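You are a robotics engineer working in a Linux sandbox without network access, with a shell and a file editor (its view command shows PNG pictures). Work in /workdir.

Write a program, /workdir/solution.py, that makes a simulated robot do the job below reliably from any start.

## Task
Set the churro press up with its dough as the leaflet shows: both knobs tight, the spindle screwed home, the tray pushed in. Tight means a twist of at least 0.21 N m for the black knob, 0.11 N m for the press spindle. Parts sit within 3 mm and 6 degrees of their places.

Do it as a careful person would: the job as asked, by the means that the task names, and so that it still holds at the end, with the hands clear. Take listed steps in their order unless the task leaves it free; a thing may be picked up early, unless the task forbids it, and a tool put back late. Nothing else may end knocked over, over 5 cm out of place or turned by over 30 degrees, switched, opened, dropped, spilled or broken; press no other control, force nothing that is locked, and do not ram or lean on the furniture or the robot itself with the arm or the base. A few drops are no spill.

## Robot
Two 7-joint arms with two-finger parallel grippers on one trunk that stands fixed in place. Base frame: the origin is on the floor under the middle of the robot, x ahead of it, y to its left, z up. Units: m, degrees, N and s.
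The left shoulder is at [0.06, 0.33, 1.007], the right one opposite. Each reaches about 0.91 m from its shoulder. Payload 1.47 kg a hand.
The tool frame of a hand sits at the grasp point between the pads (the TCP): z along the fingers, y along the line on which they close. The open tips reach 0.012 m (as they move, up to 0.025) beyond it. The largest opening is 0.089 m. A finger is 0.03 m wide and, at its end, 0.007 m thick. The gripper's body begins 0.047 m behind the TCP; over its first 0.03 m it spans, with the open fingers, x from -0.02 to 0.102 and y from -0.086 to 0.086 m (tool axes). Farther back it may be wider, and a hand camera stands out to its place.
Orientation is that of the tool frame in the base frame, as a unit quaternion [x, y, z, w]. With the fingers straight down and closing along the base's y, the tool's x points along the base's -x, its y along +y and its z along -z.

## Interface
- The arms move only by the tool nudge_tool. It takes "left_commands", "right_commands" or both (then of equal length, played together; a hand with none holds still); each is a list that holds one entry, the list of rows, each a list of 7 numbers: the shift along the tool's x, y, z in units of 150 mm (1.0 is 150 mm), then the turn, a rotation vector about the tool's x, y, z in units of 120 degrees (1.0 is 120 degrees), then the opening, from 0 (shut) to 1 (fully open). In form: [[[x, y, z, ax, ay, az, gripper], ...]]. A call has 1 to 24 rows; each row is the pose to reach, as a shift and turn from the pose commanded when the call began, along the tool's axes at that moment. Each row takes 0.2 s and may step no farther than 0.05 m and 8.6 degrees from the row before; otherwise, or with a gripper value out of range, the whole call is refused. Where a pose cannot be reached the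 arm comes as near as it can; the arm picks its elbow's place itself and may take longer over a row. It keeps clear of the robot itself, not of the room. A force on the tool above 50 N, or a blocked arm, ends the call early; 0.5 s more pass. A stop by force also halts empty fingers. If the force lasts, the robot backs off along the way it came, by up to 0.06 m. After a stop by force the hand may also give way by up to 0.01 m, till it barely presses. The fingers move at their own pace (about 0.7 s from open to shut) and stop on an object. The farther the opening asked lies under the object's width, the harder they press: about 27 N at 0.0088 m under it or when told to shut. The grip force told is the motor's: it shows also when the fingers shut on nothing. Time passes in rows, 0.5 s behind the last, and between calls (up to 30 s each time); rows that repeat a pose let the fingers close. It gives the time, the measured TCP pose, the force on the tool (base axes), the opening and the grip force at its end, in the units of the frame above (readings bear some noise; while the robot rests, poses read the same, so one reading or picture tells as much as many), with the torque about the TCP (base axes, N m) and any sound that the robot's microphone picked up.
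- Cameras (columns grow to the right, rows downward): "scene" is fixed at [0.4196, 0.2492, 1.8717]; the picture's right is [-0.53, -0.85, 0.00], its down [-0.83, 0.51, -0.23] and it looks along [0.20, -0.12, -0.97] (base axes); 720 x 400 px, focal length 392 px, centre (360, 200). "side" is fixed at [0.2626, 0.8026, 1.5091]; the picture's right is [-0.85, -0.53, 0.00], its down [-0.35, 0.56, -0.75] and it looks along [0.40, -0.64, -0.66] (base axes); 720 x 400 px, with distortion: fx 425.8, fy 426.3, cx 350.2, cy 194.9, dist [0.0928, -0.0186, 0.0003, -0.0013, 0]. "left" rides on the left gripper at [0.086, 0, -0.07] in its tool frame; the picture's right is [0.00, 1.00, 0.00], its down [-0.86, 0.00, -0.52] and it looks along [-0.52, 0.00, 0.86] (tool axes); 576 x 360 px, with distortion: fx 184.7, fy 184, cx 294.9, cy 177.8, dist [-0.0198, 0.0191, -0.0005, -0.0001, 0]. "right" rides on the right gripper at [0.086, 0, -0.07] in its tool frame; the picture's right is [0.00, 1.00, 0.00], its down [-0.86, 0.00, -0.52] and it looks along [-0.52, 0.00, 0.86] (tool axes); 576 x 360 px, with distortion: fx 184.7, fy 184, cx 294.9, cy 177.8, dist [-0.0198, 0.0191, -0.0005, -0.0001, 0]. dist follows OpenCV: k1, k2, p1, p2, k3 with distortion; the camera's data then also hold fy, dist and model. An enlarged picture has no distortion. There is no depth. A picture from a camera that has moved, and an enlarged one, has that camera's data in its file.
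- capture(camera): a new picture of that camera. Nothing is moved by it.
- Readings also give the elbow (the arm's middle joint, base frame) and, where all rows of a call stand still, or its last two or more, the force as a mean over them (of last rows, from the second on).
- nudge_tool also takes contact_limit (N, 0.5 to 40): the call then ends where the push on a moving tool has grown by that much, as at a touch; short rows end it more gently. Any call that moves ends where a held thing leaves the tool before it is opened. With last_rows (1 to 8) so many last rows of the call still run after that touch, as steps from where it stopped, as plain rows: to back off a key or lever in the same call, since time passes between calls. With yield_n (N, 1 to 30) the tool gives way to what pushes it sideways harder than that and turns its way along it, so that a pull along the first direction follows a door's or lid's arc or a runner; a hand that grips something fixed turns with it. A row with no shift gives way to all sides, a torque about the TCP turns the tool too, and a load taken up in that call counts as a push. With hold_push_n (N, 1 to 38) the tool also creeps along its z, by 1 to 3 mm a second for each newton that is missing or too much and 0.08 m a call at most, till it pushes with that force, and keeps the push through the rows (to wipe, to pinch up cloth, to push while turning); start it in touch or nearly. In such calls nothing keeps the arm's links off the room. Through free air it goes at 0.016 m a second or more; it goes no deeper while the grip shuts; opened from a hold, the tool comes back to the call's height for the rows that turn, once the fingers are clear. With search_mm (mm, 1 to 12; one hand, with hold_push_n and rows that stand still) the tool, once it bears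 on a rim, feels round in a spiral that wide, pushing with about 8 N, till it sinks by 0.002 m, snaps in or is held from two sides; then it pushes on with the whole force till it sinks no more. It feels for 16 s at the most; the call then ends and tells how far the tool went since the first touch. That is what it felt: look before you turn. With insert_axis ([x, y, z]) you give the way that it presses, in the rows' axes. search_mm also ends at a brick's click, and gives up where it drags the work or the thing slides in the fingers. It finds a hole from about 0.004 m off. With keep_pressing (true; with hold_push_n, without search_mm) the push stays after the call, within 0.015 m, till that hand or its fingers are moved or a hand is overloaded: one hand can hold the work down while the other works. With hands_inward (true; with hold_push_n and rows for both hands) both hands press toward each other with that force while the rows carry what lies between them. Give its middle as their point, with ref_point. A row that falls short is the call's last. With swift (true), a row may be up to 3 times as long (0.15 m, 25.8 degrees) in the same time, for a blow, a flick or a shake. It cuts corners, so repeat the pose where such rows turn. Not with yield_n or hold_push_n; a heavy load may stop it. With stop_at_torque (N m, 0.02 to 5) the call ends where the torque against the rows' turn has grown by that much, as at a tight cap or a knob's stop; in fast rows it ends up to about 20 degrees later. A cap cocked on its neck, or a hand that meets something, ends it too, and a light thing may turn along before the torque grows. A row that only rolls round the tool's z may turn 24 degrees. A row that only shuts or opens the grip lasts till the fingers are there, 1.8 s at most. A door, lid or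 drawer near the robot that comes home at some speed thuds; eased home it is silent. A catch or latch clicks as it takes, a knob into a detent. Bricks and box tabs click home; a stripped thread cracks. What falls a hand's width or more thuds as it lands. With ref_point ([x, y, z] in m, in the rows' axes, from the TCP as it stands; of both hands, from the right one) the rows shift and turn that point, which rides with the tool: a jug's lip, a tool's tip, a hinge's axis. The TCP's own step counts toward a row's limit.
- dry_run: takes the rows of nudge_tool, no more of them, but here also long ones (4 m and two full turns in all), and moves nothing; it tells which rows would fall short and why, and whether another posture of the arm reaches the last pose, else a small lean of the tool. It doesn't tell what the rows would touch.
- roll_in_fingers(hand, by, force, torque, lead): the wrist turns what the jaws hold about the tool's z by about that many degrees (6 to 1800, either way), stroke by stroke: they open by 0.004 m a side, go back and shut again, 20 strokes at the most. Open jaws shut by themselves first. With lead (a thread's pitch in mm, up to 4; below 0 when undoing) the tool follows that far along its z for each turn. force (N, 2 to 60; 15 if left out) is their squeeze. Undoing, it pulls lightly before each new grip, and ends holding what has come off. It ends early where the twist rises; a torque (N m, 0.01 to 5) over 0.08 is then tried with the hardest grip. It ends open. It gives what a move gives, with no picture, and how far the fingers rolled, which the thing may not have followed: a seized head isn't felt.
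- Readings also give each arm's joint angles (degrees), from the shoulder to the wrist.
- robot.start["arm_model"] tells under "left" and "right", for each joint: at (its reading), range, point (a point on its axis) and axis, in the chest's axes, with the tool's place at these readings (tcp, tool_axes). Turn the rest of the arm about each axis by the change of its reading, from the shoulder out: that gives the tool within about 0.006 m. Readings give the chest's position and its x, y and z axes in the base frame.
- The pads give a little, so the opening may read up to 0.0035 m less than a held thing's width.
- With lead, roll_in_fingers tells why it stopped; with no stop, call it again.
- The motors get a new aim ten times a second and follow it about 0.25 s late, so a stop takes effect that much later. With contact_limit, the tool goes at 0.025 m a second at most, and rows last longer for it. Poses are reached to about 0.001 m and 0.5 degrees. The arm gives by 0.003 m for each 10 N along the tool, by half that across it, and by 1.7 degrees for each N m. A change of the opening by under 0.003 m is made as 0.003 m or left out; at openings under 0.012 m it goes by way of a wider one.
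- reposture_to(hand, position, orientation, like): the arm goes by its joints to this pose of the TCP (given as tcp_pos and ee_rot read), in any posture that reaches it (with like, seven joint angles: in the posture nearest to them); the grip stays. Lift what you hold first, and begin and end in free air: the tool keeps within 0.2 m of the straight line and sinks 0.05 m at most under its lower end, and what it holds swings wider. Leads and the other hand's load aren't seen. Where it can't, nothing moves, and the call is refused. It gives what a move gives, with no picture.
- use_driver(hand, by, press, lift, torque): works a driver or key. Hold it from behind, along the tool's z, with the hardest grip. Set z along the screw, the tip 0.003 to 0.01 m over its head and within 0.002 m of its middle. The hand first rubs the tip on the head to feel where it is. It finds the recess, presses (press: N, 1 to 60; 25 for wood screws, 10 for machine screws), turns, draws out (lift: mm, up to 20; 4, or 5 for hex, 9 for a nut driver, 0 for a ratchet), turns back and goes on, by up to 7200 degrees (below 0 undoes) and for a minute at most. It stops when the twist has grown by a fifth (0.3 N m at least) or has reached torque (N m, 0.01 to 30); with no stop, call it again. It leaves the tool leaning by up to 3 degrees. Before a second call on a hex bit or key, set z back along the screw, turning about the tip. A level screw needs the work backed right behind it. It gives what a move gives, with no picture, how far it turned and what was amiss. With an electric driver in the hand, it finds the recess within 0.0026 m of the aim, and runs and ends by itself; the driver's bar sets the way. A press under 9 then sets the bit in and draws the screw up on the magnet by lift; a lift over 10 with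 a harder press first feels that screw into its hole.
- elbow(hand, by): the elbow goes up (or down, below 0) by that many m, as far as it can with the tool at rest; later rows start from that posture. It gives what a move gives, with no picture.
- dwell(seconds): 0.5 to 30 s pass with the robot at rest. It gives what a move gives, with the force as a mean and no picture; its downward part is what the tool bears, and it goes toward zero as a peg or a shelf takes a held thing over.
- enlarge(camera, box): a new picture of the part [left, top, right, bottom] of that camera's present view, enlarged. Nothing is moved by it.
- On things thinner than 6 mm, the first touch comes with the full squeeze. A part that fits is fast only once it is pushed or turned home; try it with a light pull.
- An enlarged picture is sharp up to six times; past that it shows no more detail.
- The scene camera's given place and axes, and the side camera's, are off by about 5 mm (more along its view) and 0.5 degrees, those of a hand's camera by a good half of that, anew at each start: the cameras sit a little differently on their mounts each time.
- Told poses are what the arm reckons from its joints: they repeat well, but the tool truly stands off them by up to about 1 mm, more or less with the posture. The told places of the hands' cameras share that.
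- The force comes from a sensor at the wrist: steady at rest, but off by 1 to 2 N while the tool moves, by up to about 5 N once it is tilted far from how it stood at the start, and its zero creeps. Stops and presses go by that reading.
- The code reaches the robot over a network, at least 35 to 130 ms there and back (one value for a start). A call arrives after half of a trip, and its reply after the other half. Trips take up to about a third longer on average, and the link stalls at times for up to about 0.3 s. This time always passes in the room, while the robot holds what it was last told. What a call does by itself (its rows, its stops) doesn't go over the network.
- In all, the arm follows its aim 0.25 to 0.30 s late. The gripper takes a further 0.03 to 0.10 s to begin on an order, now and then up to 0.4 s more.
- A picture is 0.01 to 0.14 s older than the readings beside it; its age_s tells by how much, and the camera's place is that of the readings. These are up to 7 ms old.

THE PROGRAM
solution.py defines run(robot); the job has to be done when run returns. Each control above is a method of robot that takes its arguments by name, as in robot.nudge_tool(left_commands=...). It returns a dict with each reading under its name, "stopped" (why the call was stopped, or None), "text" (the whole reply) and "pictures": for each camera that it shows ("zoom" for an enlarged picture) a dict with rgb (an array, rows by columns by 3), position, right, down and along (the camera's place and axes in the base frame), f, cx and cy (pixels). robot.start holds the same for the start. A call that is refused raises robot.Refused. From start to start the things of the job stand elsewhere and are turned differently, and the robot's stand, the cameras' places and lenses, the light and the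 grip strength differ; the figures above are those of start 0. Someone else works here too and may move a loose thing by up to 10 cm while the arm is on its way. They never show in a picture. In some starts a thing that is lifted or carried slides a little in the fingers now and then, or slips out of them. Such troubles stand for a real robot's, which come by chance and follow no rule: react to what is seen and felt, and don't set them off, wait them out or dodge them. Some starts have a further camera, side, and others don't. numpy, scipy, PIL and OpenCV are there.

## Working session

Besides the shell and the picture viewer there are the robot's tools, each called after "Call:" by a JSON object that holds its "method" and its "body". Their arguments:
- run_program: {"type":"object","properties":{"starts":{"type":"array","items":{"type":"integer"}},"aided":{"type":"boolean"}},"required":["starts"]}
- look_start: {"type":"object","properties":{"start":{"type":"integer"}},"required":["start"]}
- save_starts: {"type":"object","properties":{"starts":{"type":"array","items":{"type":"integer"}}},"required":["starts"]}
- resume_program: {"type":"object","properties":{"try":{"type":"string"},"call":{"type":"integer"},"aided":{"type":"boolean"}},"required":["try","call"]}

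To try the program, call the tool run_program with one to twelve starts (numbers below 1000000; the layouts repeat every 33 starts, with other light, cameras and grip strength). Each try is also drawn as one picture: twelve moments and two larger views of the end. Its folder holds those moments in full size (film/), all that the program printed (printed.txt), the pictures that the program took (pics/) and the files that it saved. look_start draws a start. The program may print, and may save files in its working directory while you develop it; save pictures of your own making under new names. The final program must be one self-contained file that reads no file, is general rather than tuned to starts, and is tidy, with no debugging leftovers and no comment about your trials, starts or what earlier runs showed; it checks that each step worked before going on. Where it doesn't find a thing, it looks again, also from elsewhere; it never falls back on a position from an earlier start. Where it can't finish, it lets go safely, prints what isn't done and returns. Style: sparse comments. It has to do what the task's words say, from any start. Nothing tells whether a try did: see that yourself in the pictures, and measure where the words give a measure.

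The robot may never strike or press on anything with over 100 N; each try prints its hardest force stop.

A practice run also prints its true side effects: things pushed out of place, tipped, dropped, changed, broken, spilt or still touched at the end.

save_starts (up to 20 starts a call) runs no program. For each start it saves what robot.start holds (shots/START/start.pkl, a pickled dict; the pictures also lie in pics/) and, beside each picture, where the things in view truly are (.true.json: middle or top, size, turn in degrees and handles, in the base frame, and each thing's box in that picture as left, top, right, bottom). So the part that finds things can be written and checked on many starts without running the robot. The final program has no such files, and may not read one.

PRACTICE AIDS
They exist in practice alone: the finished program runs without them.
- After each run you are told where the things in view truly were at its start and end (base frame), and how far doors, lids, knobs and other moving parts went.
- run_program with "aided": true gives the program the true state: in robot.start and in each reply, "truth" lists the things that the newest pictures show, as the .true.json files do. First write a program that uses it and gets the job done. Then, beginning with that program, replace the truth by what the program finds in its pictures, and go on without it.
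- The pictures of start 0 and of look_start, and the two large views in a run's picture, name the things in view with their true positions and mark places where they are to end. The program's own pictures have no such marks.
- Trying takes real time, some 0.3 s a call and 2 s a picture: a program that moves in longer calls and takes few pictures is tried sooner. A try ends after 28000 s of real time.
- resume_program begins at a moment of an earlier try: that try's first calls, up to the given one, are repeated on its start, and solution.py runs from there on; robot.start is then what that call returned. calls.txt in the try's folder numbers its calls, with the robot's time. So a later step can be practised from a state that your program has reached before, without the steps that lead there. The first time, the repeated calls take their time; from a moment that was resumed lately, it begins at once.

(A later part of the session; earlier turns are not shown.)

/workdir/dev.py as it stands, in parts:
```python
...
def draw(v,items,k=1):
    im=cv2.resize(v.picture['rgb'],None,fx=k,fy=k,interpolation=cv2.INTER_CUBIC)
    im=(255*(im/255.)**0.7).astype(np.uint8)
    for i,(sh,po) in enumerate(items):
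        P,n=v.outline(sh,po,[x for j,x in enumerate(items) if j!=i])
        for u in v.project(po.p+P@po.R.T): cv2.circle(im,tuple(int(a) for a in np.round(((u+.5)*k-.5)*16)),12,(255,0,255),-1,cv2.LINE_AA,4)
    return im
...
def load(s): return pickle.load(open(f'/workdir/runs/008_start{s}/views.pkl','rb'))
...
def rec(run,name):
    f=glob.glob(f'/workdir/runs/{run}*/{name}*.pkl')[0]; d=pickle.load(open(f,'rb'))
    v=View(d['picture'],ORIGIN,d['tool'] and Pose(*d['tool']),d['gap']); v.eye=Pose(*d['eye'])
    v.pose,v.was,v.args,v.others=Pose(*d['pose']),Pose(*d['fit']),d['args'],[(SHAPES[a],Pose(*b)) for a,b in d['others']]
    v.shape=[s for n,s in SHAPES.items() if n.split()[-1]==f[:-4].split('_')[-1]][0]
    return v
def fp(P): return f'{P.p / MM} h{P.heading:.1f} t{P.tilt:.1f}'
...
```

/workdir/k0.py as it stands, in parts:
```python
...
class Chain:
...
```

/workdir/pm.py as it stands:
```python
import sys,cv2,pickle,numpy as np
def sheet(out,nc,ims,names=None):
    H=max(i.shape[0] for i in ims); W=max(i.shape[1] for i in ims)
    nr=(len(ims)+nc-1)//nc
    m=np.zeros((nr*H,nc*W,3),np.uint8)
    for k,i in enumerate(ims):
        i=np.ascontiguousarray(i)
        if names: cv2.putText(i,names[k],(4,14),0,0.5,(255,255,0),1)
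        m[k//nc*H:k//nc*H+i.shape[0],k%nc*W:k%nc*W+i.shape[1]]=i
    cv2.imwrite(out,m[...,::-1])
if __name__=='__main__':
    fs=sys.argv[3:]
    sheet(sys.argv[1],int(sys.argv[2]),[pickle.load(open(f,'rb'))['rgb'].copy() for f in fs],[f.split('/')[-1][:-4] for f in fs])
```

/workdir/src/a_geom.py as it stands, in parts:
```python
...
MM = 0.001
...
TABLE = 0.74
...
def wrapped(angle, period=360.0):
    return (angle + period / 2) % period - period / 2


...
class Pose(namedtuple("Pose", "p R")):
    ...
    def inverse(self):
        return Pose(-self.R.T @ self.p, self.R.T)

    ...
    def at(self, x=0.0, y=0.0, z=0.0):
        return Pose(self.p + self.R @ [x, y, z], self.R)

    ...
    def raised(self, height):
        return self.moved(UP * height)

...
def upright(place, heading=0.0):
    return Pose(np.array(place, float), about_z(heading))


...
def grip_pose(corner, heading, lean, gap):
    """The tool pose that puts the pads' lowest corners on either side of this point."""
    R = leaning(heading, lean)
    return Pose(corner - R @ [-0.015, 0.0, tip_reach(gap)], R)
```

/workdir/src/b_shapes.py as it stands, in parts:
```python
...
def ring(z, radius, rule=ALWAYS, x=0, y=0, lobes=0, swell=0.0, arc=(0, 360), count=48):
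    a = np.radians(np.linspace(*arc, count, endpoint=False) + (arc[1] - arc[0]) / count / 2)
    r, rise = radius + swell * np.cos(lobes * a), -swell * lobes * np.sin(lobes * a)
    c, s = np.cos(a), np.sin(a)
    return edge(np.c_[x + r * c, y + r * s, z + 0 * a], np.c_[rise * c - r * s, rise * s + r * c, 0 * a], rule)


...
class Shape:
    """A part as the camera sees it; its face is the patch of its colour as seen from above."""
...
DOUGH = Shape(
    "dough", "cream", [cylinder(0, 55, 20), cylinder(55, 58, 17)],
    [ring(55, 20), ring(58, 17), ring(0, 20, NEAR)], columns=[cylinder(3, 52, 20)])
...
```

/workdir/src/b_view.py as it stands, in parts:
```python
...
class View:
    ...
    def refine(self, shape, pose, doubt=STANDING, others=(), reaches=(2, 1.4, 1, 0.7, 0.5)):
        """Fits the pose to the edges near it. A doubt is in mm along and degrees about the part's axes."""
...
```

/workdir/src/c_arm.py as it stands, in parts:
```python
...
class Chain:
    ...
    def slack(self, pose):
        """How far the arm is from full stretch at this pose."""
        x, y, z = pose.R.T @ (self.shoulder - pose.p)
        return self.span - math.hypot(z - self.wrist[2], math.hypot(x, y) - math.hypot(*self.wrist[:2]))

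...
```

```bash
cd /workdir && cat > /tmp/h1.py <<'EOF'
import sys; sys.path.insert(0,'/workdir')
from dev import *
SQ=Shape("dough","cream",DOUGH.solids,[ring(55,18.9,lobes=2,swell=1.2),ring(58,16.1,lobes=2,swell=1.0)],period=180)
ims=[];lab=[]
for run,names in (('013',['f002','f003','f004','f006','f010','f011','f012','f014','f018','f019','f020','f022']),):
    for n in names:
        v=rec(run,n); sh=v.shape
        if n in('f002','f010','f018'):
            held=v.tool.inverse()@(upright(v.was.p,wrapped(v.tool.heading+180)) if not sh.period else v.was); print(n,sh.name,'held',fp(held)); first=True; continue
        if sh is DOUGH: sh=SQ
        pose=v.tool@held
        if first:
            f=v.refine(sh,pose,(5,5,0,0,0,3)); held=v.tool.inverse()@f.pose; print('  first',(f.pose.p-pose.p)/MM,'%.2f'%f.match); first=False; pose=f.pose
        out=[]
        for d in (0,3,6,9,12):
            f=v.refine(sh,pose.raised(-d*MM),(0,0,2,0,0,0),reaches=(0.7,0.5,0.5)); out.append('%.1f:%.2f'%((f.pose.p[2]-pose.p[2])/MM,f.match))
        g=v.refine(sh,pose,(1,1,5,0,2,2))
        print('  ',n,out,'free',(g.pose.p-pose.p)/MM,'%.2f t%.1f'%(g.match,g.pose.tilt))
        ims.append(draw(v,[(sh,pose)])); lab.append(n)
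sheet('/tmp/m.png',3,ims,lab)
EOF
python3 /tmp/h1.py
```

```text
f002 dough held [-44.77  -1.78  53.37] h-179.8 t135.1
  first [ 0.37 -0.82 -0.  ] 0.73
   f003 ['-0.3:0.73', '-1.1:0.78', '-4.0:0.22', '-8.8:0.03', '-11.9:0.02'] free [ 0.33 -0.08 -0.98] 0.92 t0.6
   f004 ['-0.8:0.81', '-1.7:0.78', '-4.5:0.24', '-8.9:0.03', '-11.9:0.02'] free [ 0.03  0.09 -0.96] 0.84 t0.9
   f006 ['-0.6:0.62', '-1.2:0.63', '-5.0:0.23', '-8.8:0.02', '-12.0:0.02'] free [ 0.09  0.19 -0.7 ] 0.88 t0.7
f010 piston held [-21.63  -0.04  36.84] h180.0 t149.7
  first [-0.24 -0.84  0.  ] 0.73
   f011 ['0.1:0.76', '-2.1:0.59', '-6.3:0.35', '-9.6:0.24', '-12.2:0.15'] free [ 0.16 -0.01  0.32] 0.70 t0.3
   f012 ['-0.3:0.70', '-2.1:0.68', '-6.2:0.24', '-8.9:0.21', '-12.1:0.09'] free [ 0.42 -0.12  0.38] 0.73 t0.2
   f014 ['-0.0:0.64', '-2.1:0.62', '-6.4:0.24', '-8.7:0.21', '-12.0:0.21'] free [0.44 0.01 0.76] 0.73 t0.6
f018 yoke held [-21.48   0.18  34.42] h-154.1 t145.1
  first [-0.08  1.06  0.  ] 0.86
   f019 ['0.0:0.86', '-0.1:0.86', '-5.7:0.30', '-8.9:0.38', '-11.3:0.31'] free [-0.02  0.01  0.01] 0.86 t0.3
   f020 ['-1.0:0.56', '-1.7:0.55', '-6.2:0.28', '-8.9:0.27', '-11.3:0.28'] free [ 0.12  0.9  -0.13] 0.81 t0.4
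   f022 ['-0.7:0.42', '-2.2:0.45', '-5.8:0.31', '-8.8:0.26', '-11.3:0.26'] free [0.07 1.07 0.03] 0.77 t0.3
```

View /tmp/m.png

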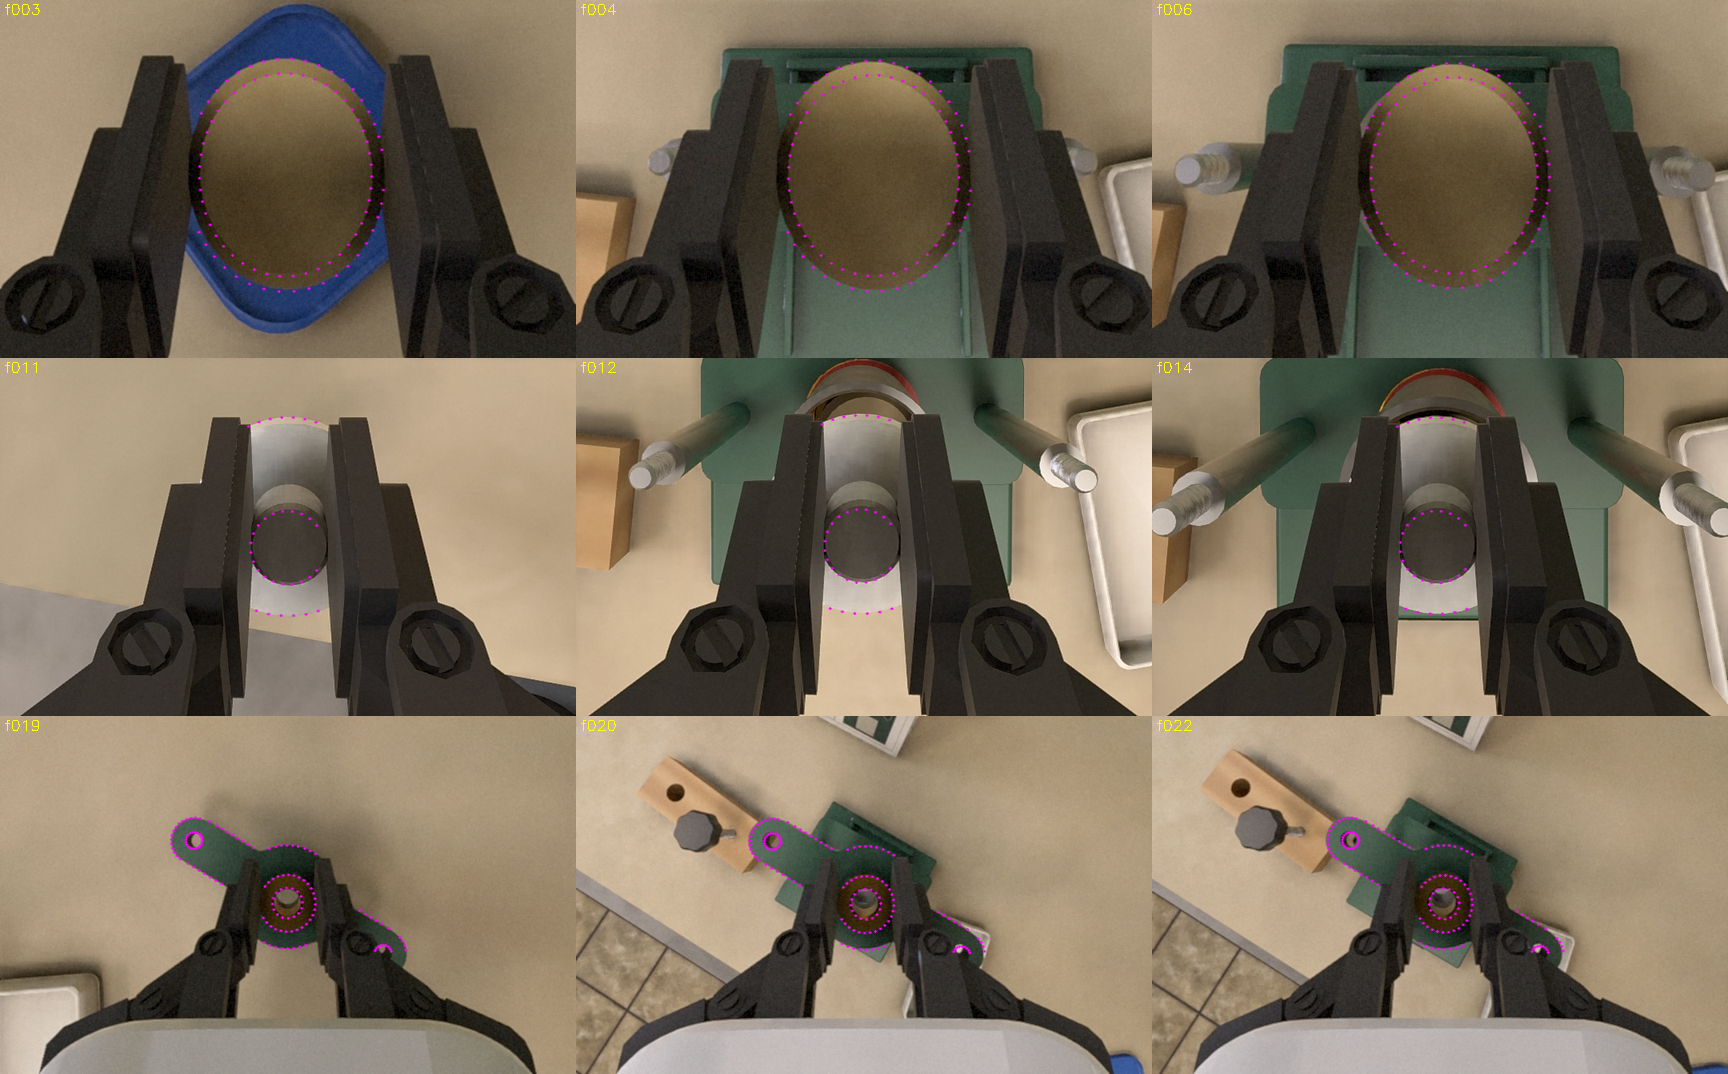

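```bash
cd /workdir && cat k0.py; cat > /tmp/h2.py <<'EOF'
import sys; sys.path.insert(0,'/workdir')
from dev import *
import json
exec(open('/workdir/src/d_job.py').read())
for s in range(23):
    st=pickle.load(open(f'/workdir/shots/{s}/start.pkl','rb'))
    T=json.load(open(glob.glob(f'/workdir/shots/{s}/pics/*scene*.true.json')[0]))['things']
    t=[t for t in T if t['name']=='press stand'][0]; stand=upright([*t['centre'][:2],TABLE],t['yaw']+90).at(0.025)
    C={k:Chain(st,k) for k in('left','right')}
    def need(side,p,span,head=None):
        c=C[side]; f=math.degrees(math.atan2(*(p-c.shoulder)[1::-1])) if head is None else head
        for lean in range(0,80,2):
            if min(c.slack(grip_pose(p,f+d,lean,0.03)) for d in(-span,span))>0.025: return lean
    print(s,'knobR',[need('right',stand.at(0,-0.062,0.21).p,k) for k in(30,60)],'knobL by right',[need('right',stand.at(0,0.062,0.21).p,k) for k in(15,30,60)],'by left',[need('left',stand.at(0,0.062,0.21).p,k) for k in(30,60)],'spindle',[need('left',stand.at(0,0,0.29).p,k) for k in(22,45,67)],'tray',need('right',stand.at(-0.102,0,0.02).p,0,stand.heading+90),need('left',stand.at(-0.102,0,0.02).p,0,stand.heading-90))
EOF
python3 /tmp/h2.py
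```

```text
import numpy as np, math, pickle, json, glob
from scipy.spatial.transform import Rotation as Rot
def over(yaw=0.0,pitch=0.0):
    return Rot.from_euler('z',yaw,degrees=True).as_matrix()@Rot.from_euler('y',-pitch,degrees=True).as_matrix()@np.diag([1.,-1,-1])
def spin(a,t):
    K=np.array([[0,-a[2],a[1]],[a[2],0,-a[0]],[-a[1],a[0],0]]); return np.eye(3)+math.sin(t)*K+(1-math.cos(t))*K@K
class Chain:
    def __init__(s,start,h):
        m=start['arm_model'][h]; c=np.array(start['chest position'])
        s.at=np.radians(m['at']); s.lo,s.hi=np.radians(m['range']).T
        s.pt=np.array(m['point'])+c; s.ax=np.array(m['axis']); s.ax/=np.linalg.norm(s.ax,axis=1)[:,None]
        s.tcp=np.array(m['tcp'])+c; s.R=np.array(m['tool_axes']).T
    def fk(s,q):
        R=np.eye(3);t=np.zeros(3);pts=[];axs=[]
        for i in range(7):
            p=R@s.pt[i]+t;a=R@s.ax[i];pts.append(p);axs.append(a)
            S=spin(a,q[i]-s.at[i]); R=S@R; t=S@(t-p)+p
        return R@s.tcp+t,R@s.R,np.array(pts),np.array(axs)
    def ik(s,p,R,q,rest=None,n=80):
        q=q.copy()
        for i in range(n):
            p0,R0,pts,axs=s.fk(q)
            e=np.r_[p-p0,0.3*Rot.from_matrix(R@R0.T).as_rotvec()]
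            J=np.vstack([np.cross(axs,p0-pts).T,0.3*axs.T])
            Ji=J.T@np.linalg.inv(J@J.T+1e-4*np.eye(6))
            d=Ji@e
            if rest is not None and i<n-15: d+=(np.eye(7)-Ji@J)@(0.2*(rest-q))
            d*=min(1,0.3/max(abs(d).max(),1e-9))
            q=np.clip(q+d,s.lo+0.05,s.hi-0.05)
            if abs(d).max()<1e-4: break
        return q,np.linalg.norm(e)
def layout(s):
    T={}
    for f in sorted(glob.glob(f'shots/{s}/pics/*.true.json')):
        for t in json.load(open(f))['things']:
            if t not in T.setdefault(t['name'],[]): T[t['name']].append(t)
    return T
0 knobR [30, 60] knobL by right [46, 52, None] by left [10, 12] spindle [18, 24, 40] tray 14 0
1 knobR [16, 24] knobL by right [28, 32, 60] by left [0, 0] spindle [12, 14, 24] tray 0 0
2 knobR [16, 26] knobL by right [28, 30, 58] by left [0, 0] spindle [12, 16, 24] tray 0 0
3 knobR [18, 28] knobL by right [32, 36, None] by left [2, 2] spindle [12, 16, 24] tray 0 0
4 knobR [18, 32] knobL by right [42, 48, None] by left [12, 18] spindle [16, 20, 32] tray 14 0
5 knobR [22, 38] knobL by right [26, 28, 54] by left [0, 0] spindle [6, 6, 10] tray 0 0
6 knobR [22, 38] knobL by right [40, 46, None] by left [14, 20] spindle [20, 26, 44] tray 8 0
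7 knobR [30, 56] knobL by right [50, 56, None] by left [12, 18] spindle [18, 24, 40] tray 16 0
8 knobR [30, 54] knobL by right [44, 50, None] by left [2, 0] spindle [12, 16, 24] tray 10 0
9 knobR [38, None] knobL by right [42, 48, None] by left [6, 8] spindle [20, 24, 42] tray 20 0
10 knobR [24, 44] knobL by right [28, 30, 60] by left [0, 0] spindle [10, 10, 16] tray 0 0
11 knobR [14, 20] knobL by right [38, 44, None] by left [8, 12] spindle [12, 14, 22] tray 12 0
12 knobR [38, None] knobL by right [46, 54, None] by left [16, 28] spindle [28, 36, 70] tray 20 0
13 knobR [14, 22] knobL by right [28, 32, 64] by left [0, 0] spindle [8, 8, 12] tray 0 0
14 knobR [32, 60] knobL by right [52, 62, None] by left [20, 32] spindle [26, 32, 60] tray 20 0
15 knobR [30, 56] knobL by right [48, 56, None] by left [10, 16] spindle [18, 22, 40] tray 16 0
16 knobR [18, 30] knobL by right [32, 34, 78] by left [6, 8] spindle [18, 22, 36] tray 0 0
17 knobR [24, 42] knobL by right [40, 44, None] by left [0, 0] spindle [8, 10, 16] tray 6 0
18 knobR [22, 36] knobL by right [40, 46, None] by left [12, 20] spindle [20, 24, 42] tray 8 0
19 knobR [26, 46] knobL by right [40, 44, None] by left [12, 20] spindle [22, 28, 50] tray 6 0
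20 knobR [18, 32] knobL by right [34, 38, None] by left [0, 0] spindle [8, 8, 12] tray 0 0
21 knobR [24, 40] knobL by right [28, 32, 60] by left [0, 0] spindle [8, 10, 14] tray 0 0
22 knobR [20, 34] knobL by right [24, 28, 50] by left [0, 0] spindle [6, 6, 8] tray 0 0
```

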